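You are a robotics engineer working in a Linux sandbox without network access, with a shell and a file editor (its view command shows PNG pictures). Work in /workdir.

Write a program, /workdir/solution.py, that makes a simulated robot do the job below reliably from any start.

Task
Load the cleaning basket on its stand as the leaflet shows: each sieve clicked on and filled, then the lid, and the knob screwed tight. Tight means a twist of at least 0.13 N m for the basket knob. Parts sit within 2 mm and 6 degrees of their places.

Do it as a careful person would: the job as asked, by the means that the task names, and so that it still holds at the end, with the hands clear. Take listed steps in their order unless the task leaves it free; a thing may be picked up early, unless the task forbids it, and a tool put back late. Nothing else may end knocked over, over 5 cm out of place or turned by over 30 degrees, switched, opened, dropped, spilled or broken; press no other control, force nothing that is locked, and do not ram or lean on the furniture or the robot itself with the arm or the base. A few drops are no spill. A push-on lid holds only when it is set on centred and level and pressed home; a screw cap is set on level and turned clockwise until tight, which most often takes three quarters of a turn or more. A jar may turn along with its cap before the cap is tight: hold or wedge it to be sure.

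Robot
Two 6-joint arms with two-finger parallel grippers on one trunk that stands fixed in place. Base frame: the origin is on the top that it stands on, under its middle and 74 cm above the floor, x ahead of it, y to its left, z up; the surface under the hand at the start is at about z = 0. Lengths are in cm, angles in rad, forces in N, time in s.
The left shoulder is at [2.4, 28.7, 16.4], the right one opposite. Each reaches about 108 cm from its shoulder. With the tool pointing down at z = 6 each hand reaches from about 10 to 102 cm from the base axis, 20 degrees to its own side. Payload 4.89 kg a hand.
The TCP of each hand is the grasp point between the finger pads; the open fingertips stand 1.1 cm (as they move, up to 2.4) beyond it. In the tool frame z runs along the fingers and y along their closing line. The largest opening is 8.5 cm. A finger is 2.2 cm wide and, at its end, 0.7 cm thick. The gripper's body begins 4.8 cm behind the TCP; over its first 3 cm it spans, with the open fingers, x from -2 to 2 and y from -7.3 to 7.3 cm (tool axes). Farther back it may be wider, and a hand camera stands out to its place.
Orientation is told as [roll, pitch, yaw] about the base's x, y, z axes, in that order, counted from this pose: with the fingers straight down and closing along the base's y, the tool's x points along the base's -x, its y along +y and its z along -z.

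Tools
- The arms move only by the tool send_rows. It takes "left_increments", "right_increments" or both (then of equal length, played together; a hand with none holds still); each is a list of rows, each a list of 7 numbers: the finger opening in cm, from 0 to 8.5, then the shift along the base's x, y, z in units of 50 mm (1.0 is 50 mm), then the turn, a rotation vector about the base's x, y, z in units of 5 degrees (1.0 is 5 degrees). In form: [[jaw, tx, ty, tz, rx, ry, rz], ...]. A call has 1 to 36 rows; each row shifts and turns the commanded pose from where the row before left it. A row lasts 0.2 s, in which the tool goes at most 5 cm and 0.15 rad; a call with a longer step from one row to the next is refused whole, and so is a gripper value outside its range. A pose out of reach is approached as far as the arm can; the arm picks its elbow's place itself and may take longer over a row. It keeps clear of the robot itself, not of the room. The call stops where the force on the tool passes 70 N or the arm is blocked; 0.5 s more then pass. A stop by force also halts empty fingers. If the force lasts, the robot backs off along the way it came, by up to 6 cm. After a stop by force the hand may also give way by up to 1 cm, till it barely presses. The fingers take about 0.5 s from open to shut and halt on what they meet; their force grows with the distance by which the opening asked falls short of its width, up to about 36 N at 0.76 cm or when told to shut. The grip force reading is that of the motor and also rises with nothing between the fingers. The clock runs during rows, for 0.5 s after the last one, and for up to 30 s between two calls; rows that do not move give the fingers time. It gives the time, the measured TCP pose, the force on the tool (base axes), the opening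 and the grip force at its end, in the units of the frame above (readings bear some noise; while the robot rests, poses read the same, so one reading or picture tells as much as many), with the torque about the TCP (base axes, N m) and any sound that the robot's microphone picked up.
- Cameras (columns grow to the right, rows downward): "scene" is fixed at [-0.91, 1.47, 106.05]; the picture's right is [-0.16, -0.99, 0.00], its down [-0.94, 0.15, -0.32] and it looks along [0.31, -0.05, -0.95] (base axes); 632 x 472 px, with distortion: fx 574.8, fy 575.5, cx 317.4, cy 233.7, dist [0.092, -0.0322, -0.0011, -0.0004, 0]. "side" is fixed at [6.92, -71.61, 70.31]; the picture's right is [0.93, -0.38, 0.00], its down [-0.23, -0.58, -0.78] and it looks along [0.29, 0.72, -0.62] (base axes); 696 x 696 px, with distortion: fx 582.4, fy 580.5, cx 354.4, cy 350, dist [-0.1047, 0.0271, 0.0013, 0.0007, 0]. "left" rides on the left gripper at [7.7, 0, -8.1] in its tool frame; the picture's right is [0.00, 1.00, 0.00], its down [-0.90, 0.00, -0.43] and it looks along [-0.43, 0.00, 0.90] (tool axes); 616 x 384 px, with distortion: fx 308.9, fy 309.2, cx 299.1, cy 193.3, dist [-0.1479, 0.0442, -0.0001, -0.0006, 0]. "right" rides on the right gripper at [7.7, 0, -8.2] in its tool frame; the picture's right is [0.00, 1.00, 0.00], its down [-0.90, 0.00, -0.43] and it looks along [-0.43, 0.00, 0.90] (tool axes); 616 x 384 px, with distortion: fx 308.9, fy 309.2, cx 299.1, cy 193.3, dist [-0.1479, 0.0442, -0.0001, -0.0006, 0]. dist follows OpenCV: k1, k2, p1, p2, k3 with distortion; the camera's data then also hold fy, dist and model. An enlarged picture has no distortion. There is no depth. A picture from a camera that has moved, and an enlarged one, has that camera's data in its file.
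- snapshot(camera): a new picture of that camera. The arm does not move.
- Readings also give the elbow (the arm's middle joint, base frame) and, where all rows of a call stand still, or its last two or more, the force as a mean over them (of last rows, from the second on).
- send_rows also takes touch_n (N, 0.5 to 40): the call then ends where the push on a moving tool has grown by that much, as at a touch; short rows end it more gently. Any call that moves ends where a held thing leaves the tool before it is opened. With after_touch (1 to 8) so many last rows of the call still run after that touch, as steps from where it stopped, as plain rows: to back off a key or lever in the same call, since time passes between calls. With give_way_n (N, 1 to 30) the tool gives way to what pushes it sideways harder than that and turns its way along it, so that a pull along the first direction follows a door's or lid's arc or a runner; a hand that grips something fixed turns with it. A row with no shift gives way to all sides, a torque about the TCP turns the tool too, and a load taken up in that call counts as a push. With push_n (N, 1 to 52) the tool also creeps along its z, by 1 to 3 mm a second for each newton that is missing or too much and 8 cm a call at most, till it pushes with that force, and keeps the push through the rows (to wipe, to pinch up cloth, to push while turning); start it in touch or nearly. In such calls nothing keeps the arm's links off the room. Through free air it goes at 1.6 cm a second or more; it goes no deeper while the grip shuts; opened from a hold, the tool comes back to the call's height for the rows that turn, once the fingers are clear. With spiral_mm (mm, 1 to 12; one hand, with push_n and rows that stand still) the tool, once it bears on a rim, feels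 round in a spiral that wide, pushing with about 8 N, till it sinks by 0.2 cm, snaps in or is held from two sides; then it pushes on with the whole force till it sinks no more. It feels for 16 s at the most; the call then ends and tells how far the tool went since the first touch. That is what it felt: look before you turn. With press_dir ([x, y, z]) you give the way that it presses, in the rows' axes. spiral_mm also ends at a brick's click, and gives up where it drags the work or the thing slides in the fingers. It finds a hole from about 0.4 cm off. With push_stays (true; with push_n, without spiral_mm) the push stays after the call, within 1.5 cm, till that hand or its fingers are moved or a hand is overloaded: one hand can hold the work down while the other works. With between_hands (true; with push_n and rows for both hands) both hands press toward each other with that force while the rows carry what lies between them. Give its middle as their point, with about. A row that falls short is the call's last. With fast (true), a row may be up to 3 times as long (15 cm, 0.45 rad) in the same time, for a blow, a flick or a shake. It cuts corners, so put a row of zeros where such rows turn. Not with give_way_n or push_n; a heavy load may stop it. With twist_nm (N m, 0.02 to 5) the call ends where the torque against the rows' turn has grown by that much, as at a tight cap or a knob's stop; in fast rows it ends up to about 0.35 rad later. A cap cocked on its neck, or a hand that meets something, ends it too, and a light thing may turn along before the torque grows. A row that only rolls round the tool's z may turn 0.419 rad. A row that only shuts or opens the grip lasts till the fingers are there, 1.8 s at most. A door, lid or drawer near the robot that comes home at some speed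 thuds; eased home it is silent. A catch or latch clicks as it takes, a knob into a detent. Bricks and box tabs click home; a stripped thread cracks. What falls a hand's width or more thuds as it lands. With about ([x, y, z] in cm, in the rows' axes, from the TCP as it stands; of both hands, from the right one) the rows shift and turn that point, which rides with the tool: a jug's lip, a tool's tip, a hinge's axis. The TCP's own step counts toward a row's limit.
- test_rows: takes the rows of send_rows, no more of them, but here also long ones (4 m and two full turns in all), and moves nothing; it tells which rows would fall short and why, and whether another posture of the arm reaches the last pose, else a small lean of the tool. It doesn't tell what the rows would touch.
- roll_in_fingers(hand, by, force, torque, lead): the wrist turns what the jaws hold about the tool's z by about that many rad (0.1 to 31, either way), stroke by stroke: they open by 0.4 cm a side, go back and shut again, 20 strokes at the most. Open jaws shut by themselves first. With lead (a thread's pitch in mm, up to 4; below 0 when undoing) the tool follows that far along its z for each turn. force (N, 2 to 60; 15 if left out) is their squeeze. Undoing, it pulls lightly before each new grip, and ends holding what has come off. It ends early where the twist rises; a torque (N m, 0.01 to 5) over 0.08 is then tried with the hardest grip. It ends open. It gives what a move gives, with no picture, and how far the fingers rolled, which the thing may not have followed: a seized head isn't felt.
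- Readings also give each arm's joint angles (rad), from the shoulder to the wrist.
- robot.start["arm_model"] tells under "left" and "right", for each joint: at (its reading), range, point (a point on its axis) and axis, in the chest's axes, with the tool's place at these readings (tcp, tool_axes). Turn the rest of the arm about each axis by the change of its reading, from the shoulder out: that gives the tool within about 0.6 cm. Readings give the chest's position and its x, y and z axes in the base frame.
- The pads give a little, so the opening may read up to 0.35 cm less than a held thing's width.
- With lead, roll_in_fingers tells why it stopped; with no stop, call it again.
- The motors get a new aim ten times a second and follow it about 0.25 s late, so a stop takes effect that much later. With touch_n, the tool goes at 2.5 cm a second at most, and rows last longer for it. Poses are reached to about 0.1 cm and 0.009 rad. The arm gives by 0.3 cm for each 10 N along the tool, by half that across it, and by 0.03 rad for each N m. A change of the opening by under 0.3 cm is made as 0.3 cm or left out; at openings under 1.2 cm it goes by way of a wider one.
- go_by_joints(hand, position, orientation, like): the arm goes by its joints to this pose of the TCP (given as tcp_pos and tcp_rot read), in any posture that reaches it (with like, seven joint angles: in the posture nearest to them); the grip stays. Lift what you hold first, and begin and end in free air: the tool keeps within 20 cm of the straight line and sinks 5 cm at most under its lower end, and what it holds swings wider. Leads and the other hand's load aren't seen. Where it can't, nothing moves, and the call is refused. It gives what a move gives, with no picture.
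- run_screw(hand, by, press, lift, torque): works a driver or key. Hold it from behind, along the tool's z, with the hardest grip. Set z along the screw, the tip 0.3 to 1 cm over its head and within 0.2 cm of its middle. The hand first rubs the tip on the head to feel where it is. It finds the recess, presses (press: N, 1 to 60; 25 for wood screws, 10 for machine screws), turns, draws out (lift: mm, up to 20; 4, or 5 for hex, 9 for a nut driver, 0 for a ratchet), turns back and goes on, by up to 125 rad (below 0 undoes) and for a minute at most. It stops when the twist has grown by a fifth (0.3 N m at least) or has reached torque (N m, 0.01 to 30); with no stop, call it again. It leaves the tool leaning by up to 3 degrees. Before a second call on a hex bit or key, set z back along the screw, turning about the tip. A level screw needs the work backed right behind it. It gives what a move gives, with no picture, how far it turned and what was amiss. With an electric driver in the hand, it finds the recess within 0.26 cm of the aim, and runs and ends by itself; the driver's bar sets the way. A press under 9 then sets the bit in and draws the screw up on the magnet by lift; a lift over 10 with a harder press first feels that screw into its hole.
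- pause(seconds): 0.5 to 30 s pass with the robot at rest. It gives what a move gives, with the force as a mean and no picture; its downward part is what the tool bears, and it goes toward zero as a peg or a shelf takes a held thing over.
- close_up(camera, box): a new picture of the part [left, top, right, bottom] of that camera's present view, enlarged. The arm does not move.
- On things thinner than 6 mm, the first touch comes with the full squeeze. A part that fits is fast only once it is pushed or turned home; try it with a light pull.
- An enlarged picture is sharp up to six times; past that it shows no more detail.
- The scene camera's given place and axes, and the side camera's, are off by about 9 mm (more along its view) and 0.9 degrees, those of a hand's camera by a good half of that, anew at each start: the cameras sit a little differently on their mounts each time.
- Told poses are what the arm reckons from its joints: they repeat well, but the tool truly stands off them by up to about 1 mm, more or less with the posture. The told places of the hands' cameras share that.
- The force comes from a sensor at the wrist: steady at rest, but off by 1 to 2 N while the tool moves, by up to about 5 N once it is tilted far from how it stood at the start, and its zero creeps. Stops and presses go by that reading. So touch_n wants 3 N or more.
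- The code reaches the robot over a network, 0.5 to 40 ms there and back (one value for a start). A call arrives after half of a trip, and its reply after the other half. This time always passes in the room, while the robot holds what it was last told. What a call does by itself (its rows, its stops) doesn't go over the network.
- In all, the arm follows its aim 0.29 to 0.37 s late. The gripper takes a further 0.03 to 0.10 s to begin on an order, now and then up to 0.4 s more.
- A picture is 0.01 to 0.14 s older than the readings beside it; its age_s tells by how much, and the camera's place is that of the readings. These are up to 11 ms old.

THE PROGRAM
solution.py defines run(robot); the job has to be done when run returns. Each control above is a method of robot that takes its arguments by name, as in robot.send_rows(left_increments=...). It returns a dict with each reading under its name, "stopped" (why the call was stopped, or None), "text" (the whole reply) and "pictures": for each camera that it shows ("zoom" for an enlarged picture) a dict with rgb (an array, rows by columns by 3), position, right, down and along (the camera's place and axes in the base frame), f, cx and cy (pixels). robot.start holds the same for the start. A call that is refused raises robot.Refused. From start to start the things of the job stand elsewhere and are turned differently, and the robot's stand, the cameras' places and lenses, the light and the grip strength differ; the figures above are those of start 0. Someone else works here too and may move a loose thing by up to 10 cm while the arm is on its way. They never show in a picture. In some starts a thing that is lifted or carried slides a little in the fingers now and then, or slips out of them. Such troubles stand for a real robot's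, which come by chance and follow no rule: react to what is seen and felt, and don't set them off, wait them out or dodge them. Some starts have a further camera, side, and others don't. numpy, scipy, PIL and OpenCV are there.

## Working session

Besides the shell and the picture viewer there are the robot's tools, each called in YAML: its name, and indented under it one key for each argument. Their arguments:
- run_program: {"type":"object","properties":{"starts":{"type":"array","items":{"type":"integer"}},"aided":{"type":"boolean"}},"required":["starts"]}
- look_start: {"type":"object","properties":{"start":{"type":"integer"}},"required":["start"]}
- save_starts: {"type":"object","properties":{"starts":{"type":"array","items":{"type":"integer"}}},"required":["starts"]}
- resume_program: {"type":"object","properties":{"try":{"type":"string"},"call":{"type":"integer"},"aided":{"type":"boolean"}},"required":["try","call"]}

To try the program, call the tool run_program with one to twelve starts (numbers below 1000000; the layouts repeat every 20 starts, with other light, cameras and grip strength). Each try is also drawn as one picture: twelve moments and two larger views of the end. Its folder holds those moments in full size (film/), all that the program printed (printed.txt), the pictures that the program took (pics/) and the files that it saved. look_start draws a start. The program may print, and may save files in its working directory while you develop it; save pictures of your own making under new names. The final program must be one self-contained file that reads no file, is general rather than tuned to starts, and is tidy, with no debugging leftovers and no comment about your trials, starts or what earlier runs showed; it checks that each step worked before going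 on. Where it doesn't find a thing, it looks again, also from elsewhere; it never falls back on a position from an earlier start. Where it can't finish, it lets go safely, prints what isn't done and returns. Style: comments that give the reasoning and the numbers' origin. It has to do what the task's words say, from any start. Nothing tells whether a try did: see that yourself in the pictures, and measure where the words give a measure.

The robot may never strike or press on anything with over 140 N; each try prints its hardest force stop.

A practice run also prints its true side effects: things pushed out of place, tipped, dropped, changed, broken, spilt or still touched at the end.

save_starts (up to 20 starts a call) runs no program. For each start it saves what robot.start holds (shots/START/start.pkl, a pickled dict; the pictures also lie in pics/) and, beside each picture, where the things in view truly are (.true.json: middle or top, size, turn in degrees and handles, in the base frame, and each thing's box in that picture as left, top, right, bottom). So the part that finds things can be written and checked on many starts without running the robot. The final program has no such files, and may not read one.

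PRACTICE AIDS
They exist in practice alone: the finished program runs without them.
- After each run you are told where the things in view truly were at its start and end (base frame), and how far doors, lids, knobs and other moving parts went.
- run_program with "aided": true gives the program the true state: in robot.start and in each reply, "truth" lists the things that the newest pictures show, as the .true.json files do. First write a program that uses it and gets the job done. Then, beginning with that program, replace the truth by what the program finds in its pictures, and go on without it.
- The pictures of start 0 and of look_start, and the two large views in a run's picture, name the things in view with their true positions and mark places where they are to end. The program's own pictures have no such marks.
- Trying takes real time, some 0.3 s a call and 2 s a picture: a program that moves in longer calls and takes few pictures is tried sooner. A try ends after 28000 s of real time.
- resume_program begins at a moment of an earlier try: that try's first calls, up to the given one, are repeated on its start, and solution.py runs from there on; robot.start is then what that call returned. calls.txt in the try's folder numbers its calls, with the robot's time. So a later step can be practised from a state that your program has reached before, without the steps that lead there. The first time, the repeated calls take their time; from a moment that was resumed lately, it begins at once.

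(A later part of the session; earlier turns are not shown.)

```bash
cd /workdir && cat src/d_view.py src/e_find.py
```

```text
# ------------------------------------------------------------------ pictures

class View:
    """A picture together with the pose and lens of the camera that took it."""

    def __init__(self, picture, origin, axes, tool):
        # The square root evens out the contrast of dim and of bright edges.
        self.rgb = np.asarray(picture['rgb'])
        self.img = cv2.GaussianBlur(16 * np.sqrt(self.rgb.astype(np.float32)), (0, 0), 0.9)
        self.origin, self.axes = origin, axes
        self.tool = tool  # TCP, tool axes and opening of the hand that carries the camera
        self.screens = []  # middles of the sieves' floors and rims that may hide something
        self.focal = np.array([picture['f'], picture.get('fy') or picture['f']], float)
        self.centre = np.array([picture['cx'], picture['cy']], float)
        dist = picture.get('dist')
        self.dist = np.zeros(5) if dist is None else np.asarray(dist, float)
        self.size = np.array(self.rgb.shape[1::-1], float)

    def project(self, points):
        """Pixel places of points; what is far outside the view lands outside."""
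        local = (points - self.origin) @ self.axes.T
        depth = np.maximum(local[..., 2], 0.1)
        x, y = local[..., 0] / depth, local[..., 1] / depth
        k1, k2, p1, p2, k3 = self.dist
        r2 = np.minimum(x * x + y * y, 2.5)
        gain = 1 + r2 * (k1 + r2 * (k2 + r2 * k3))
        return np.stack([x * gain + 2 * p1 * x * y + p2 * (r2 + 2 * x * x),
                         y * gain + 2 * p2 * x * y + p1 * (r2 + 2 * y * y)],
                        -1) * self.focal + self.centre

    def scale(self, point):
        """Pixels per cm at a point."""
        return self.focal[0] / max((point - self.origin) @ self.axes[2], 1.0)

    def sees(self, points):
        """Which points lie in the picture, and not behind a finger or the basket."""
        pixels = self.project(points)
        seen = np.all((pixels > 2) & (pixels < self.size - 3), -1)
        for middle in self.screens:
            t = (middle[2] - points[..., 2:]) / (self.origin[2] - points[..., 2:])
            crossing = points + t * (self.origin - points)
            seen &= (t[..., 0] < 0) | (np.linalg.norm(crossing - middle, axis=-1) > RED.radius)
        tcp, axes, opening = self.tool
        eye, ray = (self.origin - tcp) @ axes, (points - self.origin) @ axes
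        # The fingers fill |x| < 1.1 and |y| > opening / 2 of the tool frame.
        # Find where the line of sight first gets into both.
        t = np.maximum((eye[0] - 1.15) / np.maximum(-ray[..., 0], 1e-6),
                       (opening / 2 - 0.08) / np.maximum(np.abs(ray[..., 1]), 1e-6))
        hit = eye + t[..., None] * ray
        behind = (t < 1) & (hit[..., 2] < tip_reach(opening) + 0.1)
        return seen & ~(behind & ((hit[..., 0] > -1.15) | (hit[..., 2] < -1.5)))

    def sample(self, pixels, img=None):
        """Colours at pixel places given as rows by columns by 2."""
        return cv2.remap(self.img if img is None else img, pixels.astype(np.float32),
                         None, cv2.INTER_LINEAR, borderMode=cv2.BORDER_REPLICATE)

    def colour(self, points):
        """Median colour (0 to 255) of those of the points that are in sight."""
        points = points[self.sees(points)]
        if len(points) == 0:
            return np.zeros(3)
        return (np.median(self.sample(self.project(points)[None])[0], 0) / 16) ** 2

    def across(self, points, tangents):
        """Pixel places of points on a curve, and the curve's normals there."""
        pixels = self.project(points)
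        along = self.project(points + 0.01 * tangents) - pixels
        along /= np.linalg.norm(along, axis=-1, keepdims=True) + 1e-12
        return pixels, np.stack([along[..., 1], -along[..., 0]], -1)

    def edginess(self, points, tangents):
        """Near 1 where an edge runs right on the curve, 0 on blank or busy ground."""
        pixels, normal = self.across(points, tangents)
        step = max(1.0, 0.02 * self.scale(points.reshape(-1, 3).mean(0)))

        def rise(way, aside=0):
            middle = pixels + aside * step * normal
            return ((self.sample(middle + step * way) - self.sample(middle - step * way)) ** 2).sum(-1)

        over, along = rise(normal), rise(normal[..., ::-1] * [-1, 1])
        steepest = np.maximum(over, np.maximum(rise(normal, -1.5), rise(normal, 1.5)))
        return (over - along) / (steepest + along + 4 * GRAIN ** 2) * self.sees(points)

    def edges(self, points, tangents, width):
        """The best edge within about `width` of each point: places, normals, weights."""
        pixels, normal = self.across(points, tangents)
        sigma = max(1.2, width * self.scale(points.mean(0)))
        steps = np.arange(-int(2.5 * sigma) - 3, int(2.5 * sigma) + 4)
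        line = self.sample(pixels[:, None] + steps[:, None] * normal[:, None])
        rise = np.linalg.norm(line[:, 2:] - line[:, :-2], axis=-1)
        before, here, after = rise[:, :-2], rise[:, 1:-1], rise[:, 2:]
        steps = steps[2:-2]
        merit = ((here >= after) & (here > before)) * here ** 2 / (here ** 2 + 4 * GRAIN ** 2)
        merit = merit * np.exp(-0.5 * (steps / sigma) ** 2)
        best = np.arange(len(points)), merit.argmax(1)
        bend = np.minimum(before[best] - 2 * here[best] + after[best], -1e-6)
        shift = steps[best[1]] + np.clip(0.5 * (before[best] - after[best]) / bend, -0.5, 0.5)
        return pixels + shift[:, None] * normal, normal, merit[best] * self.sees(points)


GRAIN = 1.8  # slope (levels a pixel) that the pictures' grain alone can make


def outline(view, circles, base, lean):
    """Points and tangents on those arcs of a part's circles that face the view."""
    eye = (view.origin - base) @ turn(lean)
    facing = np.arctan2(eye[1], eye[0])
    points, tangents = [], []
    for radius, height, side in circles:
        count = int(np.clip(36 * np.sqrt(radius), 16, 90))
        if side == 'all':
            angles = facing + np.arange(count) * 2 * np.pi / count
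        else:
            angles = facing + np.linspace(-1.3, 1.3, count // 2) + (np.pi if side == 'far' else 0)
        points.append(radius * heading(angles) + height * UP)
        tangents.append(heading(angles + np.pi / 2))
    return np.concatenate(points), np.concatenate(tangents)


def edge_field(view, grid, pitch):
    """The edges of the picture laid onto a grid: cosine and sine of twice their angle."""
    finer = view.scale(grid.reshape(-1, 3).mean(0)) * pitch
    img = cv2.GaussianBlur(view.img, (0, 0), 0.5 * finer) if finer > 1.5 else view.img
    flat = view.sample(view.project(grid), img)
    gx, gy = (cv2.Sobel(flat, cv2.CV_32F, *order, scale=1 / 8) for order in ((0, 1), (1, 0)))
    # Measured against the steepest slope nearby, faint edges count as much as
    # strong ones, and each stays thin.
    steepest = cv2.dilate((gx * gx + gy * gy).sum(-1), np.ones((3, 3)))
    norm = view.sees(grid) / (steepest + (GRAIN * min(finer, 1.0)) ** 2)
    return [(part.sum(-1) * norm).astype(np.float32) for part in (gx * gx - gy * gy, 2 * gx * gy)]


def circle_score(view, circle, middle, tipped, cells, pitch):
    """How well a circle fits the picture at each place of a square grid in its plane."""
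    radius, height, side = circle
    rim = int(radius / pitch) + 3
    grid = middle + square(height * UP, cells + rim, pitch) @ tipped.T
    x, y = np.mgrid[-rim:rim + 1, -rim:rim + 1] * pitch
    angle = np.arctan2(y, x)
    ring = np.exp(-0.5 * ((np.hypot(x, y) - radius) / (0.5 * pitch)) ** 2)
    if side != 'all':
        ring *= (heading(angle) @ ((view.origin - middle) @ tipped)) * (1 if side == 'near' else -1) > 0
    return sum(cv2.filter2D(slopes, -1, (ring * wave(2 * angle) / ring.sum()).astype(np.float32))
               for slopes, wave in zip(edge_field(view, grid, pitch), (np.cos, np.sin)))[rim:-rim, rim:-rim]


def detect(views, circles, middle, half, pitch, least, lean=LEVEL):
    """Places within `half` of `middle`, in one plane with it, where a part with these
    circles shows: a list of (score, place), best first."""
    cells, tipped = int(half / pitch), turn(lean)
    shares = [np.sqrt(radius) * (1.0 if side == 'all' else 0.5) for radius, _, side in circles]
    score = sum(share * circle_score(view, circle, middle, tipped, cells, pitch)
                for circle, share in zip(circles, shares) for view in views) / sum(shares) / len(views)
    peak = score == maximum_filter(score, int(2.0 / pitch) | 1)
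    found = [(float(score[i, j]), middle + pitch * tipped @ [i - cells, j - cells, 0])
             for i, j in np.argwhere(peak & (score > least))]
    return sorted(found, key=lambda item: -item[0])


def fit(views, circles, base, slack, widths, lean=LEVEL):
    """Draw a part's circles onto the edges that lie within each of the widths in turn.

    `slack` tells how far x, y, z and the two leans may be from the guess.
    Returns the middle of the part's base, its lean and how well it matches."""
    guess = np.r_[base, lean[0], lean[1]]
    pose = guess.copy()

    def placed(pose, points):
        return points @ turn([pose[3], pose[4], 0]).T + pose[:3]

    def misses(pose):
        offs = [(((view.project(placed(pose, points)) - pixels) * normal).sum(1) / view.scale(base), weight)
                for view, points, _, pixels, normal, weight in drawn]
        # In units of 0.1 cm for one point, as neighbouring points err alike.
        return np.concatenate([weight * off / np.sqrt(1 + np.abs(off) / (0.4 * width)) / 0.1
                               for off, weight in offs] + [(pose - guess) / slack])

    for width in widths:
        drawn = []
        for view in views:
            points, tangents = outline(view, circles, pose[:3], [*pose[3:], 0])
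            tangents = tangents @ turn([*pose[3:], 0]).T
            drawn.append((view, points, tangents, *view.edges(placed(pose, points), tangents, width)))
        pose = least_squares(misses, pose, x_scale=slack, max_nfev=15).x
    match = np.mean([view.edginess(placed(pose, points)[None], tangents[None]).sum()
                     / max(view.sees(placed(pose, points)).sum(), len(points) / 2)
                     for view, points, tangents, *_ in drawn])
    return pose[:3], np.array([pose[3], pose[4], 0]), float(match)


def bearing_of(views, kind, base, lean):
    """How a part is turned about its axis."""
    angles = np.radians(np.arange(0, 360, 0.5))
    spins = turn(lean) @ turn(angles[:, None] * UP)
    points, tangents = (np.einsum('aij,nj->ani', spins, part) for part in kind.marks)
    points = points + base
    shown = sum(view.edginess(points, tangents) for view in views).sum(1).reshape(kind.folds, -1).sum(0)
    seen = sum(1 * view.sees(points) for view in views).sum(1).reshape(kind.folds, -1).sum(0)
    return float(angles[gaussian_filter1d(shown / np.maximum(seen, points.shape[1]), 2, mode='wrap').argmax()])


def measure(views, kind, near, half, depth, lean=LEVEL, tilt=0.1):
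    """The pose of a part that shows within `half` of a place, and within `depth`
    of its height and `tilt` of a lean.  Its size in a picture tells how far off it is."""
    sight = near + kind.height / 2 * UP - np.mean([view.origin for view in views], 0)
    # A small part has edges only 0.07 cm apart, which takes the finest grid.
    pitch = max(0.07 if kind.radius > 3 else 0.05 if half > 1 else 0.025, half / 60)
    # From one height to the next its outline grows by under half a cell.
    steps = int(np.ceil(depth / (min(0.013, 0.26 * pitch) * abs(sight[2]))))
    places = [found for rise in np.linspace(-depth, depth, 2 * steps + 1)
              for found in detect(views, kind.circles, near + sight * rise / sight[2], half, pitch, 0.05, lean)[:1]]
    places.sort(key=lambda found: -found[0])
    widths = min(pitch, 0.05) * np.array([1.2, 1.0, 0.7, 0.7])
    fits = [fit(views, kind.circles, place, (1, 1, depth, tilt, tilt), widths, lean) for _, place in places[:3]]
    base, lean, match = max(fits, key=lambda found: found[2], default=(near, lean, 0.0))
    return Thing(kind, base, lean, bearing_of(views, kind, base, lean) if kind.marks else 0.0, match)


def cast(view, points, height):
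    """Where the lines of sight to points cross a height, as x + iy."""
    rays = points - view.origin
    return (view.origin + rays * (height - view.origin[2]) / rays[:, 2:]) @ [1, 1j, 0]


def is_free(bases, others):
    """Whether parts with their bases at these places would stay out of other parts."""
    free = np.ones(bases.shape[:-1], bool)
    for other in others:
        off = bases - other.base
        free &= (np.hypot(off[..., 0], off[..., 1]) > 0.7 * other.kind.radius) | (
            off[..., 2] > 0.8 * other.kind.circles[0][1])
    return free


def aslant(views, kind, middle, others):
    """For each lean up to 0.8 rad, the best place for a part whose base lies within its
    radius of `middle`, or over it: score, base and lean."""
    pitch, cells, size = max(kind.circles)[0] / 22, 22, 52
    grids = np.array([square(middle + (z + kind.height / 2) * UP, size, pitch)
                      for z in np.arange(0, 1.6 + 0.6 * kind.radius, 1.5 * pitch)])
    fields = [np.array([edge_field(view, grid, pitch) for grid in grids]) for view in views]
    spectra = [fft2(field[:, 0] + 1j * field[:, 1]) for field in fields]
    inner = np.s_[:, size - cells:size + cells + 1, size - cells:size + cells + 1]
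    bases = grids[inner] - kind.height / 2 * UP
    free, centre = is_free(bases, others), grids[len(grids) // 2, size, size]
    for ring in range(6):
        for angle in np.linspace(0, 2 * np.pi, max(6 * ring, 1), endpoint=False):
            lean, total = 0.15 * ring * heading(angle), 0
            for view, spectrum in zip(views, spectra):
                # The part's outline as this view casts it onto a level grid.
                points, tangents = outline(view, kind.circles, centre, lean)
                points, ahead = (cast(view, centre + (part - kind.height / 2 * UP) @ turn(lean).T, centre[2])
                                 for part in (points, points + 0.01 * tangents))
                cell = np.round((points - centre @ [1, 1j, 0]) / pitch)
                kernel = np.zeros(spectrum.shape[1:], np.complex64)
                np.add.at(kernel, (cell.real.astype(int), cell.imag.astype(int)),
                          -np.exp(2j * np.angle(ahead - points)) / len(points))
                total = total + spectrum * fft2(kernel).conj()
            score = ifft2(total).real[inner] * free
            base = bases.reshape(-1, 3)[score.argmax()] + kind.height / 2 * (UP - turn(lean) @ UP)
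            yield score.max(), base, lean


def distinct(things, count):
    """The first so many things that differ from each other in place or lean."""
    kept = []
    for thing in things:
        if len(kept) < count and all(np.linalg.norm(thing.base - other.base) / thing.kind.radius
                                     + np.linalg.norm(thing.lean - other.lean) > 0.25 for other in kept):
            kept.append(thing)
    return kept


def stray(views, kind, middle, others):
    """The best match for a part that lies anyhow within about 5 cm of a place."""
    def drawn(thing, shift=LEVEL, tip=LEVEL):
        base, lean, match = fit(views, kind.circles, thing.base + shift, (1, 1, 1, 0.3, 0.3),
                                kind.radius ** 0.5 * np.array([0.06, 0.04, 0.03]), thing.lean + tip)
        return Thing(kind, base, lean, 0.0, match * is_free(base, others))

    def best_first(things):
        return sorted(things, key=lambda thing: -merit(views, thing))

    tiles = square(middle, int(kind in SMALL), 2 * max(kind.circles)[0]).reshape(-1, 3)
    found = sorted((found for tile in tiles for found in aslant(views, kind, tile, others)), key=lambda item: -item[0])
    things = best_first(drawn(thing) for thing in distinct([Thing(kind, *pose) for _, *pose in found], 30))
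    # A ring's many edges let a fit settle on the wrong ones, so it is shaken a few times.
    for _ in range(2):
        things = best_first(things[:3] + [drawn(thing, rise * UP, 0.12 * heading(angle)) for thing in distinct(things, 2)
                                          for angle in np.arange(4) * np.pi / 2 for rise in (-0.15, 0.15)])
    return measure(views, kind, things[0].base, 0.2, 0.1, things[0].lean)


def hue(view, thing, radius, height):
    """The colour on a circle about a thing's axis, less its brightness: log R/G, log B/G."""
    ring = (radius * heading(np.arange(40) * np.pi / 20) + height * UP) @ turn(thing.lean).T
    red, green, blue = np.log(view.colour(thing.base + ring) + 3)
    return np.array([red - green, blue - green])


def off_colour(view, thing):
    """How far a part's colour is from that of its kind."""
    return float(np.linalg.norm(hue(view, thing, *thing.kind.tint[:2]) - thing.kind.tint[2:]))


def merit(views, thing):
    """How well a measured part agrees with its kind in outline and colour."""
    return thing.match - 0.4 * min(off_colour(view, thing) for view in views)


def is_post(view, ring):
    """Whether what looks like a ring is an empty post of the board: of one colour
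    throughout, and better matched by a post's edges."""
    if np.linalg.norm(hue(view, ring, *ring.kind.tint[:2]) - hue(view, ring, 0.6, 0.2)) > 0.15:
        return False
    sight = ring.base - view.origin
    shoulder = ring.base + sight * (POST_HEIGHT - ring.base[2]) / sight[2]
    return max(measure([view], post, shoulder, 1.1, 0.3).match for post in POSTS) > ring.match


def recognise(view, kinds, near, half, depth):
    """What, of these kinds, best matches the thing near a place."""
    things = [measure([view], kind, near, half, depth, tilt=0.05) for kind in kinds]
    trace('      recognise', near, [(t.kind.name[:6], round(t.match, 2), round(off_colour(view, t), 2)) for t in things], max(things, key=lambda t: t.match).base)
    return max(things, key=lambda thing: merit([view], thing))


def is_clear(views, thing, least):
    """Whether a measured part truly is one of its kind.  Only their colours, 0.9 apart,
    tell the sieves from each other; glare may bleach a metal part by nearly that much."""
    off = min(off_colour(view, thing) for view in views)
    on_board = thing.kind in (CASE, BEZEL) and thing.base[2] < POST_HEIGHT + 0.5
    return (thing.match > least and off < (0.5 if thing.kind in DISCS else 0.85)
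            and not (on_board and is_post(views[0], thing)))
```

```bash
cd /workdir && cat src/f_hand.py src/g_bench.py src/h_grip.py
```

```text
# ---------------------------------------------------------------------- arms

class Setback(Exception):
    """A step went wrong in a way that a fresh attempt may put right."""


class Rig:
    """The robot, its latest readings and what it has heard."""

    def __init__(self, robot):
        self.robot = robot
        self.readings = dict(robot.start)
        self.heard = ''

    def call(self, name, **arguments):
        reply = getattr(self.robot, name)(**arguments)
        self.readings.update(reply)
        self.heard += f" {reply.get('heard') or ''}"
        return reply


def told_pose(picture):
    """A camera's place and axes as told with its picture."""
    u, _, vt = np.linalg.svd(np.array([picture['right'], picture['down'], picture['along']], float))
    return np.array(picture['position'], float), u @ vt


class Hand:
    """One arm with its gripper and its camera."""

    STEP, TWIST = 4.5, 0.14  # per row; the robot allows 5 cm and 0.15 rad
    CRUISE = 17.0            # at this height the tips pass over the full basket, even leaning

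    def __init__(self, rig, side):
        self.rig, self.side = rig, side
        self.sign = 1 if side == 'left' else -1
        self.jaw = 8.5
        self.plain = rig.robot.start['pictures'][side]
        origin, axes = told_pose(self.plain)
        self.eye = (origin - self.pos) @ self.axes  # the camera in the tool frame
        self.eye_axes = axes @ self.axes
        self.stand = None  # each arm has its own small errors, so its own reckoning of it

    def read(self, name):
        return np.array(self.rig.readings[f'{self.side}_{name}'], float)

    @property
    def pos(self):
        return self.read('tcp_pos')

    @property
    def axes(self):
        return Rotation.from_euler('xyz', self.read('tcp_rot')).as_matrix() @ tool_axes(0)

    @property
    def pose(self):
        lean = lean_of(-self.axes[:, 2])
        back = turn(-lean) @ self.axes[:, 0]
        middle = self.easy_yaw(self.pos)
        return Pose(self.pos, middle + wrap(np.arctan2(-back[1], -back[0]) - middle), lean)

    @property
    def width(self):
        return float(self.read('grip_width'))

    def easy_yaw(self, place):
        """The yaw at which the wrist is mid-range: the bearing from the shoulder."""
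        return float(np.arctan2(place[1] - 28.7 * self.sign, max(place[0] - 2.4, 3.0)))

    def row(self, shift=LEVEL, twist=LEVEL):
        return [float(self.jaw), *(float(value) / 5 for value in shift),
                *(float(np.degrees(value)) / 5 for value in twist)]

    def rows(self, poses, step=STEP, twist=TWIST):
        """Rows that lead from the measured pose through the given ones."""
        rows = []
        for start, end in zip([self.pose, *poses], poses):
            leg = end.place - start.place
            first, last = np.r_[start.yaw, start.lean], np.r_[end.yaw, end.lean]
            count = int(np.ceil(max(np.linalg.norm(leg) / step, np.linalg.norm(last - first) / twist)))
            frames = [tool_axes(angles[0], angles[1:]) for angles in np.linspace(first, last, count + 1)]
            rows += [self.row(leg / count, Rotation.from_matrix(b @ a.T).as_rotvec())
                     for a, b in zip(frames, frames[1:])]
        return rows

    def send(self, rows, **options):
        for first in range(0, len(rows), 36):
            reply = self.rig.call('send_rows', **{f'{self.side}_increments': rows[first:first + 36]},
                                  **options)
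            if reply['stopped']:
                break
        return reply

    def reaches(self, poses):
        """Whether the arm can follow these poses; nothing moves."""
        reply = self.rig.robot.test_rows(**{f'{self.side}_increments': self.rows(poses, 30.0, 0.8)})
        return f'{self.side} hand would fall short' not in reply

    def go(self, *poses, step=STEP):
        """Move through free air, and come to rest so that a picture is sharp."""
        stopped = self.send(self.rows(poses, step) + [self.row()])['stopped']
        if np.linalg.norm(self.read('contact_force')) > 12:  # far more than the sensor errs by
            raise Setback(f'the {self.side} hand is touching something')
        if not stopped and 0.3 < np.linalg.norm(self.pos - poses[-1].place) < 2.5:
            # Rows count from the commanded pose, which a push leaves deeper than the real one.
            stopped = self.send(self.rows(poses[-1:]) + [self.row()])['stopped']
        if stopped or np.linalg.norm(self.pos - poses[-1].place) > 0.6:
            raise Setback(f"the {self.side} hand did not arrive ({stopped or 'out of reach'})")

    def gate(self, height):
        """A place in the open at which the arm can turn its hand any way."""
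        return np.array([28.0, 10.0 * self.sign, height])

    def route(self, goal):
        """Poses that take the empty hand over everything to a goal.  A leaning hand
        comes and goes along its fingers, as near its shoulder the arm has no other way."""
        here, there = self.pose.clear(self.CRUISE), goal.clear(self.CRUISE)
        if apart(here.place, there.place) < 8 and not (here.leaning or goal.leaning):
            return [here, there, goal]
        gate = self.gate(min(here.place[2], there.place[2]))
        return [here, *([here.at(gate)] if here.leaning else []), goal.at(gate), there, goal]

    def travel(self, goal):
        self.go(*self.route(goal))

    def withdraw(self):
        """Get the empty hand up and clear from wherever it is."""
        force = self.read('contact_force')
        if np.linalg.norm(force) > 8:  # first give way to what it presses on
            self.send([self.row(2 * force / np.linalg.norm(force)), self.row()])
        self.send(self.rows([self.pose.clear(self.CRUISE)]) + [self.row()])
        if self.pos[2] < self.CRUISE - 1:
            self.feel(self.pose.at(self.gate(self.CRUISE + 5)), 2.0, 10)

    def settle(self, goal):
        """Work off the millimetre by which a move misses its goal."""
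        for _ in range(3):
            miss = goal.place - self.pos
            if np.abs(miss).max() < 0.05:  # the joints stick by about this much
                break
            self.send([self.row(0.7 * miss)])

    def feel(self, goal, step, force):
        """Move to a goal but stop at a touch; tells by how much it fell short."""
        stopped = self.send(self.rows([goal], step) + [self.row()], touch_n=force)['stopped']
        short = float(np.linalg.norm(goal.place - self.pos))
        return short if stopped or short > 0.3 else 0.0

    def grip(self, opening):
        self.jaw = opening
        self.send([self.row()] * 2)

    def view(self, picture):
        return View(picture, self.pos + self.axes @ self.eye, self.eye_axes @ self.axes.T,
                    (self.pos, self.axes, self.width))

    def look(self, place=None, half=None):
        """A view from this hand's camera, enlarged to `half` about a place if given."""
        if place is not None:
            lens = self.view(self.plain)
            middle, reach = lens.project(place), half * lens.scale(place)
            low = np.clip(middle - reach, 0, lens.size - 8)
            high = np.clip(middle + reach, low + 8, lens.size)
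            if np.max((high - low) / lens.size) < 0.9:
                box = [int(value) for value in (*low, *high)]
                return self.view(self.rig.call('close_up', camera=self.side, box=box)['pictures']['zoom'])
        return self.view(self.rig.call('snapshot', camera=self.side)['pictures'][self.side])

    def calibrate(self, guess):
        """Find how the camera really sits on the hand, and where the stand is.

        The stand is fixed, so it must come out at one place from every pose.
        Turning the hand brings out the camera's offset, and changing the height
        and the side its tilt.  Returns the bearing of the stand's screws."""
        sights = []
        self.travel(Pose(guess + 20 * UP))
        for offset, yaw in (((0, 0, 20), 0), ((3, 7, 14), 0), ((3, -7, 14), 0),
                            ((0, 0, 9), -1.2), ((0, 0, 9), 1.2), ((0, 0, 9), 0)):
            self.go(Pose(guess + offset, yaw))
            view = self.look(guess + UP, 6.5 if sights else 8.0)
            stand = measure([view], STAND, guess, 2.0 if sights else 3.5, 1.8, tilt=0.02)
            if stand.match > 0.5:
                sights.append((self.pos, self.axes, view.axes @ (stand.base - view.origin)))
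                guess = at_height(stand.base, 0) if len(sights) == 1 else guess
            elif not sights:
                break
        if len(sights) < 5:
            raise Setback(f'the {self.side} camera did not make out the stand')

        def misses(x):
            axes = turn(x[3:6]) @ self.eye_axes
            off = [tcp + tool @ (self.eye + x[:3] + local @ axes) - at_height(x[6:], 0)
                   for tcp, tool, local in sights]
            # A sight is good to 0.03 cm; a mount is off by about 0.7 cm and 0.01 rad.
            return np.r_[np.concatenate(off) / 0.03, x[:3] / 0.7, x[3:6] / 0.01]

        x = least_squares(misses, np.r_[np.zeros(6), guess[:2]], loss='soft_l1').x
        trace('calibrated', self.side, x, np.abs(misses(x)[:-6].reshape(-1, 3)).max(0) * 0.03)
        self.eye, self.eye_axes = self.eye + x[:3], turn(x[3:6]) @ self.eye_axes
        stand = measure([self.look(guess + UP, 6.5)], STAND, at_height(x[6:], 0), 0.5, 0.2)
        if stand.match < 0.5 or apart(stand.base, x[6:]) > 0.15:
            raise Setback(f'the {self.side} camera did not agree with itself')
        self.stand = at_height(x[6:], 0)
        return stand.bearing


# --------------------------------------------------------------------- bench

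class Bench:
    """What is known of the table: its loose parts, its bare ground, and the basket."""

    CELL = 0.4
    # The stretch of table that the two arms can work on.
    GRID = np.stack([*np.meshgrid(np.arange(3, 59, CELL), np.arange(-50, 50, CELL), indexing='ij'),
                     np.zeros((140, 250))], -1)

    def __init__(self):
        self.loose = []
        self.basket = []   # the stand, then all that is on it
        self.posts = []    # of the board, from which a part was taken
        self.unclear = []  # places where something showed that was no level part
        self.bare = np.zeros(self.GRID.shape[:2], bool)

    @property
    def stand(self):
        return self.basket[0].base

    @property
    def top(self):
        return max(thing.base[2] + thing.kind.height for thing in self.basket)

    @property
    def discs(self):
        return [thing for thing in self.basket if thing.kind in DISCS]

    def holds(self, place):
        """Whether a place is in or over the basket."""
        return apart(place, self.stand) < RED.radius and place[2] > 2

    def within(self, place):
        """Whether a hand may go over a place: the leaflet leans from 21 cm behind the stand."""
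        return place[0] < self.stand[0] + 20 and abs(place[1] - self.stand[1]) < 45

    def lacks(self, kind):
        """Whether a part of this kind is neither in the basket nor known to lie somewhere."""
        return sum(thing.kind is kind for thing in self.loose + self.basket) < (3 if kind in THREEFOLD else 1)

    def under(self, thing, margin):
        """The cells that a thing covers."""
        return np.linalg.norm((self.GRID - thing.base)[..., :2], axis=-1) < thing.kind.radius + margin

    def note(self, thing):
        """Take in a part that was seen; it replaces what was thought to lie there."""
        self.loose = [known for known in self.loose if apart(known.base, thing.base) > 1.5
                      or abs(known.base[2] - thing.base[2]) > 0.4 and known.kind is not thing.kind] + [thing]

    def forget(self, thing):
        self.loose = [known for known in self.loose if known is not thing]

    def look(self, hand, place=None, half=None):
        """A hand's view, with what the basket hides of the table marked as unseen."""
        view = hand.look(place, half)
        if place is None or not self.holds(place):
            view.screens = [disc.base + rise * UP for disc in self.discs for rise in (0, disc.kind.circles[0][1])]
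        return view

    def survey(self, hand):
        """Note the level parts and the bare ground that a hand sees from where it is."""
        wide = self.look(hand)
        flat = wide.sample(wide.project(self.GRID), cv2.GaussianBlur(wide.img, (0, 0), 0.8))
        # The table's own mottling stays under 17 levels from cell to cell.
        smooth = cv2.morphologyEx(flat, cv2.MORPH_GRADIENT, np.ones((3, 3))).max(-1) < 17
        self.bare = np.where(wide.sees(self.GRID), smooth, self.bare)
        middle = at_height(hand.pos + [8, 0, 0], 0)
        # Small parts lie on the table or on the posts of a board, 1.6 cm up.
        for kinds, height, depth in ((DISCS, 0.3, 0.5), (SMALL, 0.9, 1.1)):
            spots = sorted((found for kind in kinds if kind is not YELLOW
                            for found in detect([wide], kind.circles, middle + height * UP, 30, 0.15, 0.24)),
                           key=lambda found: -found[0])
            for thing in [thing for thing in self.loose if thing.kind in kinds and thing.tilt < 0.1]:
                in_view = wide.sees(square(thing.base, 1, thing.kind.radius)).all()
                if in_view and not any(apart(spot, thing.base) < 1.2 for _, spot in spots):
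                    self.forget(thing)
            done = [thing.base for thing in self.loose]
            for score, spot in spots:
                if not self.within(spot - [3, 0, 0]) or any(apart(spot, place) < 1.6 for place in done) or any(
                        apart(spot, thing.base) < 5.4 for thing in self.loose + self.basket
                        if thing.kind.radius > 4):
                    continue
                view = self.look(hand, spot + UP, kinds[0].radius + 1.3)
                thing = recognise(view, kinds, spot, 1.2, depth)
                done.append(spot)
                # A level part shows two thirds of its edges or more, a tilted one about a third.
                if is_clear([view], thing, 0.6) and apart(thing.base, self.stand) > 5:
                    self.note(thing)
                    done.append(thing.base)
                elif thing.match > 0.25 and self.within(spot) and all(apart(spot, place) > 4 for place in self.unclear):
                    self.unclear.append(at_height(spot, 0))
        trace('survey', hand.side, [(t.kind.name, t.base.round(1).tolist()) for t in self.loose], len(self.unclear))

    def free_spots(self, thing):
        """Places on the table with room for a part and the fingers, nearest first."""
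        bare = self.bare.copy()
        for other in self.loose + self.basket:
            bare &= ~self.under(other, 0.5)
        room = distance_transform_edt(np.pad(bare, 1))[1:-1, 1:-1] * self.CELL
        spots = self.GRID[::4, ::4][room[::4, ::4] > max(thing.kind.radius + 0.8, 3.6)]
        # The hand needs 13 cm from the basket's axis, whichever way it is turned.
        return sorted((spot for spot in spots if apart(spot, self.stand) > 13.5 and self.within(spot + [4, 0, 0])),
                      key=lambda spot: apart(spot, thing.base))

    def obstacles(self, but):
        """All that is known but one part, as upright cylinders: x, y, radius, top."""
        found = []
        for thing in self.loose + self.basket + self.posts:
            (x, y, z), kind = thing.base, thing.kind
            if thing is but:
                continue
            if kind.pegs:
                found.append((x, y, 0.84, z + kind.height))
                found += [(x + dx, y + dy, 0.4, z + 2.1) for dx, dy, _ in 5.3 * heading(np.arange(48) * np.pi / 24)]
                found += [(x + dx, y + dy, kind.pegs[0], z + kind.pegs[1])
                          for dx, dy, _ in SEAT_RADIUS * heading(thing.bearing + THIRD * np.arange(3))]
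            elif kind in (STAND, LID):
                found += [(x, y, kind.radius, z + (1.0 if kind is STAND else 0.3)), (x, y, 1.3, z + kind.height)]
            else:
                found.append((x, y, kind.radius, z + kind.height + kind.radius * np.sin(thing.tilt)))
        return np.array(found)


def clearance(pose, opening, obstacles):
    """The least gap between the hand at a pose and the obstacles."""
    half, reach = opening / 2, tip_reach(opening)
    # The hand as balls in the tool frame: tips, fingers, links, body, camera.
    balls = np.array([(x, side * y, z, radius) for side in (1, -1) for x, y, z, radius in (
        (0.7, half + 0.35, reach - 0.4, 0.42), (-0.7, half + 0.35, reach - 0.4, 0.42),
        (0, half + 0.35, reach - 0.4, 0.42), (0, half + 0.7, 0.1, 1.0), (0, half + 1.7, -2.2, 1.8),
        (0, 4.8, -6.3, 2.4), (0, 0, -8.5, 3.9), (0, 0, -13, 4.2), (8.3, 0, -10, 3.2))])
    middles = pose.place + balls[:, :3] @ pose.axes.T
    aside = np.linalg.norm(middles[:, None, :2] - obstacles[:, :2], axis=-1) - obstacles[:, 2]
    over = middles[:, None, 2] - obstacles[:, 3]
    return float((np.hypot(np.maximum(aside, 0), np.maximum(over, 0)) - balls[:, 3:]).min())


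# --------------------------------------------------------------------- grips

class Grip(NamedTuple):
    """One way to take a part."""
    yaw: float
    pitch: float  # lean against the part's axis, about the closing line, the camera's side up
    width: float
    leeway: float = 0.25  # by which the shut fingers may miss that width

    @property
    def opening(self):
        return self.width + 0.95

    def pose(self, thing):
        """The tool's pose for this grip."""
        pose = Pose(LEVEL, self.yaw, thing.tipped + self.pitch * heading(self.yaw + np.pi / 2))
        # A leaning pad holds near its low corner, which then reaches little deeper.
        reach = tip_reach(self.width)
        tips = pose.axes @ [-0.7 * np.sign(self.pitch), 0, reach]
        place = thing.base + turn(thing.tipped) @ UP * thing.kind.tips - tips
        lowest = min((pose.axes @ [x, y, reach])[2] for x in (-1.1, 1.1) for y in (-self.width / 2, self.width / 2))
        return pose.at(place).above(-0.08 - lowest)  # a corner may just touch the table

    def serves(self, kind):
        """Whether the part can go straight into the basket in this grip."""
        return self.pitch == 0 and self.width == kind.width

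    def bother(self, thing):
        """What speaks against this grip: the need for a second one, an uncertain hold,
        and a finger at the low edge of a tilted part, where the ground stops it."""
        return (abs(self.pitch) + 3 * (not self.serves(thing.kind)) + 4 * self.leeway
                + 8 * abs(thing.tipped @ heading(self.yaw)))


def grips_for(thing):
    """All the grips that suit a part.  Near its own shoulder an arm can only reach
    the table with the tool leaning, and only at some yaws."""
    kind, yaws = thing.kind, np.arange(-2.4, 2.5, 0.2)
    ways = [(yaw, kind.width) for yaw in yaws]
    if kind is CASE:
        # Between its lugs the pads fit on its 3.2 cm ring within 0.35 rad of square.
        # At any other yaw they meet the lugs' corners and turn it as they shut.
        ways = [(thing.bearing + half_turns * np.pi + off, width) for half_turns in range(-3, 2)
                for off, width in ((np.pi / 2, kind.width), (0, 3.2), (-0.25, 3.2), (0.25, 3.2))]
        ways += [(yaw, 4.05, 1.0) for yaw in yaws]
    grips = []
    for yaw, *hold in [way for way in ways if abs(way[0]) < 2.5]:
        upright = -thing.tipped @ heading(yaw + np.pi / 2)
        pitches = [0, 0.25, 0.45, 0.6, 0.8] + ([upright / 2, upright] if abs(upright) > 0.2 else [])
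        grips += [Grip(yaw, pitch, *hold) for pitch in pitches if abs(pitch - upright) < 0.85]
    return grips


def bring(hand, thing, place, yaw, bearing=None):
    """The pose near a yaw that has the held part level at a place, and at a bearing
    if one is given; and the part as it will then be."""
    pose = hand.pose
    spin = yaw - pose.yaw
    if bearing is not None:
        spin += wrap(bearing - thing.bearing - spin, 2 * np.pi / thing.kind.folds)
    change = turn(spin * UP) @ turn(-thing.lean if thing.tilt > 0.04 else LEVEL)
    lean = lean_of(change @ -hand.axes[:, 2])
    return (Pose(place + change @ (pose.place - thing.base), pose.yaw + spin,
                 lean if np.linalg.norm(lean) > 0.02 else LEVEL),
            Thing(thing.kind, place, LEVEL, thing.bearing + spin))


def lookouts(place, height, yaw, pitch=0.0):
    """Two poses, 12 cm apart, from which the camera has a place in view clear of the fingers."""
    side = heading(yaw + np.pi / 2)
    middle = Pose(place + 2.5 * heading(yaw), yaw, pitch * side).clear(height)
    return [middle.at(middle.place + 6 * side), middle.at(middle.place - 6 * side)]
```

```bash
cd /workdir && cat src/i_work.py
```

```text
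# ------------------------------------------------------------------ handling

class Seat(NamedTuple):
    """Where a part goes in the basket."""
    offset: np.ndarray     # of its underside from the foot of the stand
    entry: float           # height, over the seat, of the pin, peg or ring that takes it
    slack: float           # how far over the seat it may be let go
    bearing: float = None  # how it is turned there; None for a plain round part
    yaw: float = 0.0       # of the tool


class Unfinished(Exception):
    """A step failed in every attempt."""


class Worker:
    """Finds, takes, carries and sets down parts, with one hand at a time."""

    HOVER = 6.0  # the hand looks from this far back, where the camera has the part in full view
    LOW = 5.0    # a carried part passes over all that lies on the table at this height
    ATTEMPTS = 10

    def __init__(self, robot):
        self.rig = Rig(robot)
        self.left, self.right = Hand(self.rig, 'left'), Hand(self.rig, 'right')
        self.bench = Bench()
        self.troubles = (Setback, robot.Refused)
        self.busy = [self.left, self.right]  # hands that are not parked
        self.held = None                     # the part in the fingers, as last known
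        self.last = None                     # the part last sought or let go, as it then was
        self.attempt = 0                     # failed attempts at the present step so far

    # ---- keeping order

    def park(self, hand):
        hand.travel(Pose(np.array([36.0, 34.0 * hand.sign, 28.0])))
        self.busy.remove(hand)

    def use(self, hand):
        """One hand works at a time; the other waits at its side of the table."""
        for other in [other for other in self.busy if other is not hand]:
            self.park(other)
        self.busy = [hand]
        return hand

    def hands_for(self, place):
        """Both hands, the one on that side first."""
        return [self.left, self.right] if place[1] > self.bench.stand[1] / 2 else [self.right, self.left]

    def persist(self, what, step, *arguments):
        """Repeat a step until it has worked; tells whether it did at once."""
        for self.attempt in range(self.ATTEMPTS):
            try:
                trace('STEP', what, self.attempt)
                step(*arguments)
                return self.attempt == 0
            except self.troubles as trouble:
                print(f'{what}: {trouble}')
                trace('SETBACK', what, trouble)
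                self.let_go()
        raise Unfinished(what)

    def let_go(self):
        """Put down what is still held, and lift the hand clear."""
        for hand in self.busy:
            try:
                if self.holds(hand):
                    self.set_aside(hand)
            except self.troubles as trouble:
                print(f'putting down the {self.held.kind.name}: {trouble}')
                if self.holds(hand):
                    hand.feel(hand.pose.at(hand.pos - self.held.base[2] * UP), 0.4, 5)
            self.last, self.held = self.held or self.last, None
            hand.grip(max(hand.jaw, min(hand.width + 0.6, 8.5)))
            hand.withdraw()

    # ---- looking

    def overview(self, hand, number):
        """Go to one of the places from which this hand's camera covers its side."""
        x, y, yaw = ((20, 20, 0), (30, 8, 0.5), (30, 32, 0), (22, 8, -0.5))[number % 4]
        self.use(hand).jaw = 8.5
        hand.travel(Pose(np.array([x, y * hand.sign, 36.0]), yaw * hand.sign))

    def survey(self, hand, number=0):
        self.overview(hand, number)
        self.bench.survey(hand)

    def two_views(self, hand, poses, place, half):
        """Looks from both sides, which tell a part's height and lean as well as its place."""
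        hand.jaw, views = 8.5, []
        for pose in poses:
            close_by = apart(hand.pos, place) < 7 and not hand.pose.leaning and not pose.leaning
            hand.go(*([pose] if views or close_by else hand.route(pose)))
            views.append(self.bench.look(hand, place + UP / 2, half))
        return views

    def rummage(self, kind, place):
        """Look for a part that fell near a place, however it lies."""
        hand = self.use(self.hands_for(place)[0])
        for yaw, pitch in (((0, 0.7, -0.7)[self.attempt % 3], 0), (-0.6 * hand.sign, 0.45), (-0.9 * hand.sign, 0.8)):
            poses = lookouts(place, hand.CRUISE, yaw, pitch)
            if hand.reaches(hand.route(poses[0]) + poses[1:]):
                views = self.two_views(hand, poses, place, kind.radius + 5.5)
                group = DISCS if kind in DISCS else SMALL
                taken = [thing.base for thing in self.bench.loose + self.bench.basket if thing.kind in group]
                for thing in strays(views, kind, place, taken):
                    if is_clear(views, thing, 0.4):
                        self.bench.note(thing)
                        break
                return

    def searches(self, kind):
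        """The looks that may turn up a part of this kind, the likeliest first."""
        bench = self.bench
        lost = self.last.base if self.last and self.last.kind is kind else None
        floor = [(self.rummage, kind, disc.base) for disc in bench.discs[-1:]]
        hands = self.hands_for(bench.stand if lost is None else lost)
        if lost is not None and apart(lost, bench.stand) < RED.radius + kind.radius:
            yield from floor
        yield self.survey, hands[0], 0
        if lost is not None:
            yield self.rummage, kind, at_height(lost, 0)
        for number in range(1, 8):
            yield self.survey, hands[number % 2], number // 2
        yield from floor
        bench.unclear.sort(key=lambda place: apart(place, bench.stand if lost is None else lost))
        for place in bench.unclear[:12]:
            yield self.rummage, kind, place

    def find(self, kind):
        """A loose part of this kind.  All of them are tracked down first, as one that
        fell may be lying in the way."""
        for search, *arguments in self.searches(kind):
            if not self.bench.lacks(kind):
                break
            try:
                search(*arguments)
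            except self.troubles as trouble:
                print(f'looking for a {kind.name}: {trouble}')
                self.let_go()
        things = [thing for thing in self.bench.loose if thing.kind is kind]
        if not things:
            raise Setback(f'no {kind.name} is to be seen')
        # One that lies on something else comes first; one that gave trouble may wait.
        things = [thing for thing in things if thing.base[2] > 2] or things
        things.sort(key=lambda thing: apart(thing.base, self.bench.stand))
        return things[self.attempt // 2 % len(things)]

    # ---- taking

    def plan(self, thing):
        """The hand and the grip with which to take a part."""
        # With no yaw the camera is on the robot's side, away from the leaflet;
        # after a failure other yaws give other sights and footholds.
        wish, weight = ((0, 0.3), (0, 0.3), (1.2, 1.0), (-1.2, 1.0))[self.attempt % 4]
        obstacles, costs = self.bench.obstacles(thing), []
        for grip in grips_for(thing):
            gap = clearance(grip.pose(thing), grip.opening, obstacles)
            # The hand's model errs on the large side, and the last of the way is felt.
            if gap > -0.3:
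                costs.append((weight * abs(grip.yaw - wish) + 2 * max(0, 1 - gap) - 20 * min(gap, 0)
                              + grip.bother(thing), grip))
        for margin in (1.0, 0.3):  # of reach, so that a closer look can't spoil the grip
            for hand in self.hands_for(thing.base):
                self.use(hand)
                for cost, grip in sorted(costs):
                    pose, hand.jaw = grip.pose(thing), grip.opening
                    beyond = pose.at(pose.back(-margin).place - [margin / 2, 0, 0])
                    if hand.reaches(hand.route(pose.back(self.HOVER)) + [pose, beyond]):
                        trace('plan', hand.side, np.array(grip), thing.base, thing.lean, 'gap', clearance(pose, grip.opening, obstacles), cost)
                        return hand, grip
        self.bench.forget(thing)
        raise Setback(f'no grip reaches the {thing.kind.name}')

    def take(self, thing):
        """Grip a loose part; returns the hand and its grip."""
        kind, bench, self.last = thing.kind, self.bench, thing
        hand, grip = self.plan(thing)
        hand.travel(grip.pose(thing).back(self.HOVER))
        # It may have been moved while the arm was on its way.
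        bench.forget(thing)
        view = bench.look(hand, thing.base + UP / 2, kind.radius + 1.8)
        seen = measure([view], kind, thing.base, 1.0, 0.5, thing.tipped, 0.15)
        trace('seen', kind.name, seen.base, seen.lean, seen.bearing, seen.match)
        if not is_clear([view], seen, 0.42):
            raise Setback(f'the {kind.name} is not where it was')
        bench.note(seen)
        spin = wrap(seen.bearing - thing.bearing, np.pi) if kind is CASE and grip.leeway < 1 else 0
        grip = grip._replace(yaw=grip.yaw + spin)
        pose = grip.pose(seen)
        if (abs(spin) > 0.3 or np.linalg.norm(seen.lean - thing.lean) > 0.25
                or not hand.reaches([pose.back(4.0), pose.back(-0.2)])):
            raise Setback(f'the {kind.name} needs another grip')
        hand.go(pose.back(4.0))
        short = hand.feel(pose.back(0.5), 0.45, 5)
        short = short + 0.5 if short else hand.feel(pose, 0.12, 5)
        bench.forget(seen)
        if short > 0.35:
            raise Setback(f'the fingers met something above the {kind.name}')
        hand.settle(pose.back(short + 0.05) if short else pose)
        view = bench.look(hand, seen.base + UP / 2, kind.radius + 0.8)
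        last = measure([view], kind, seen.base, 0.6, 0.2, seen.tipped)
        trace('last', last.base - seen.base, last.lean, last.match, 'short', short)
        if last.match < 0.33 or apart(last.base, seen.base) > 0.35:
            raise Setback(f'the {kind.name} is not between the fingers')
        hand.grip(0)
        if abs(hand.width - grip.width) > grip.leeway:
            raise Setback(f'the fingers closed to {hand.width:.1f} cm on the {kind.name}')
        if seen.base[2] < 0.4:
            bench.bare |= bench.under(seen, 1.2)
        elif kind in THREEFOLD and abs(seen.base[2] - POST_HEIGHT) < 0.3 and seen.tilt < 0.1:
            bench.posts.append(Thing(POSTS[0], at_height(seen.base, POST_HEIGHT)))
        self.held = seen
        return hand, grip

    def fetch(self, kind):
        """Get a part into a grip that serves, moving it into the open first if need be."""
        thing = self.find(kind)
        for _ in range(2):
            hand, grip = self.take(thing)
            if grip.serves(kind):
                return hand
            thing = self.set_aside(hand)
        raise Setback(f'no good grip on the {kind.name}')

    # ---- carrying

    def holds(self, hand):
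        return self.held is not None and hand.width > self.held.kind.width / 2

    def shift(self, hand, places, yaw=None, bearing=None):
        """Carry the held part through places.  It is levelled and turned on the
        last leg if a yaw is given."""
        poses = [hand.pose.at(hand.pos + place - self.held.base) for place in places]
        moved = replace(self.held, base=places[-1])
        if yaw is not None:
            poses[-1], moved = bring(hand, self.held, places[-1], yaw, bearing)
        before = hand.pos
        try:
            hand.go(*poses, step=3.0)
        except Setback:
            self.held = replace(self.held, base=self.held.base + hand.pos - before)
            raise
        self.held = moved

    def lift_off(self, hand):
        """Places through which the held part gets clear of what is round it."""
        bench, base, radius = self.bench, self.held.base, self.held.kind.radius
        droop = radius * np.sin(self.held.tilt)
        if bench.holds(base):
            return [at_height(base, max(bench.top + 0.8 + droop, base[2]))]
        way = [base + 0.6 * UP]
        distance, needed = apart(base, bench.stand), RED.radius + radius + 0.5
        if bench.discs and distance < needed:  # out from under the basket first
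            way.append(at_height(bench.stand + (base - bench.stand) * needed / distance, way[0][2]))
        return way + [hand.pose.at(way[-1]).clear(self.LOW + droop).place]

    def way(self, start, goal):
        """Places on from a start to above a goal: low, and high only near the basket."""
        wide = RED.radius + max(self.held.kind.radius + 2.5, 6.0)  # room for the part and the fingers
        near = [place for place in np.linspace(start, goal, 40) if apart(place, self.bench.stand) < wide]
        high = max(self.bench.top + 0.8 + self.held.kind.radius * np.sin(self.held.tilt), start[2])
        if not near:
            return [at_height(goal, start[2])]
        return [at_height(near[0], start[2]), at_height(near[0], high), at_height(goal, high)]

    def in_fingers(self, hand):
        """Measure the held part anew, as it may have slid; tells whether it showed well."""
        kind, guess = self.held.kind, self.held
        if not self.holds(hand):
            raise Setback(f'the {kind.name} slipped out')
        view = hand.look(guess.base + UP / 2, kind.radius + 1.3)
        seen = measure([view], kind, guess.base, 0.9, 0.7, guess.tipped, 0.2)
        trace('in_fingers', kind.name, seen.base - guess.base, seen.lean, wrap(seen.bearing - guess.bearing, 2 * np.pi / kind.folds), seen.match, hand.width)
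        if kind is CASE and abs(hand.width - kind.width) < 0.2:
            seen.bearing = hand.pose.yaw + np.pi / 2  # the pads hold its lugs truer than a picture tells
        self.held = seen if seen.match > 0.35 else guess
        return seen.match > 0.35

    def lower(self, hand, place, seat):
        """Let the held part down onto a place, feeling the way; tells whether it got there."""
        start, held = bring(hand, self.held, place + (seat.entry + 0.3) * UP, hand.pose.yaw, seat.bearing)
        if not hand.feel(start, 0.4, 5):
            hand.settle(start)
            # It is pressed 0.1 cm past its seat, which the arm's give takes up.
            hand.feel(start.at(start.place - (seat.entry + 0.4) * UP), 0.12, 6)
        self.held = replace(held, base=held.base + hand.pos - start.place)
        trace('lowered', self.held.kind.name, self.held.base - place, hand.read('contact_force'))
        if not self.holds(hand):
            raise Setback(f'the {held.kind.name} slipped out')
        return self.held.base[2] - place[2] < seat.slack

    def release(self, hand):
        """Open only a little, so as not to touch what is round it, and draw back."""
        self.last, self.held = self.held, None
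        hand.grip(hand.width + 0.5)
        hand.go(hand.pose.back(self.HOVER))

    def set_aside(self, hand):
        """Put the held part on a free spot of the table where an upright hand can take it."""
        self.shift(hand, self.lift_off(hand))
        self.in_fingers(hand)
        obstacles, yaw, tried = self.bench.obstacles(None), hand.pose.yaw, []
        for spot in self.bench.free_spots(self.held):
            if any(apart(spot, place) < 3 for place in tried):
                continue
            tried.append(spot)
            way = self.way(self.held.base, spot)
            there, thing = bring(hand, self.held, spot, yaw)
            upright = Pose(spot + [-1.0, 0, 1.7])
            if clearance(there, hand.width + 1, obstacles) < 0.3 or not hand.reaches(
                    [there.at(there.place + way[-1] - spot), there.back(-0.7), there.back(self.HOVER),
                     upright.back(self.HOVER), upright]):
                continue
            trace('spot', spot)
            self.shift(hand, way, yaw)
            if self.lower(hand, spot, Seat(LEVEL, 0.6, 0.8)):
                self.release(hand)
                self.bench.note(thing)
                return thing
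            self.shift(hand, way[-1:])
        raise Setback('no free spot on the table')

    def put(self, hand, seat):
        """Carry the held part to the basket and lower it onto its seat."""
        kind, place = self.held.kind, hand.stand + seat.offset
        way = self.lift_off(hand)
        way += self.way(way[-1], place)
        self.shift(hand, way, seat.yaw, seat.bearing)
        for _ in range(3):
            if not self.in_fingers(hand):
                raise Setback(f'the {kind.name} does not sit as it should in the fingers')
            if self.lower(hand, place, seat):
                return
            self.shift(hand, way[-1:])
        raise Setback(f'the {kind.name} would not go onto its seat')
```

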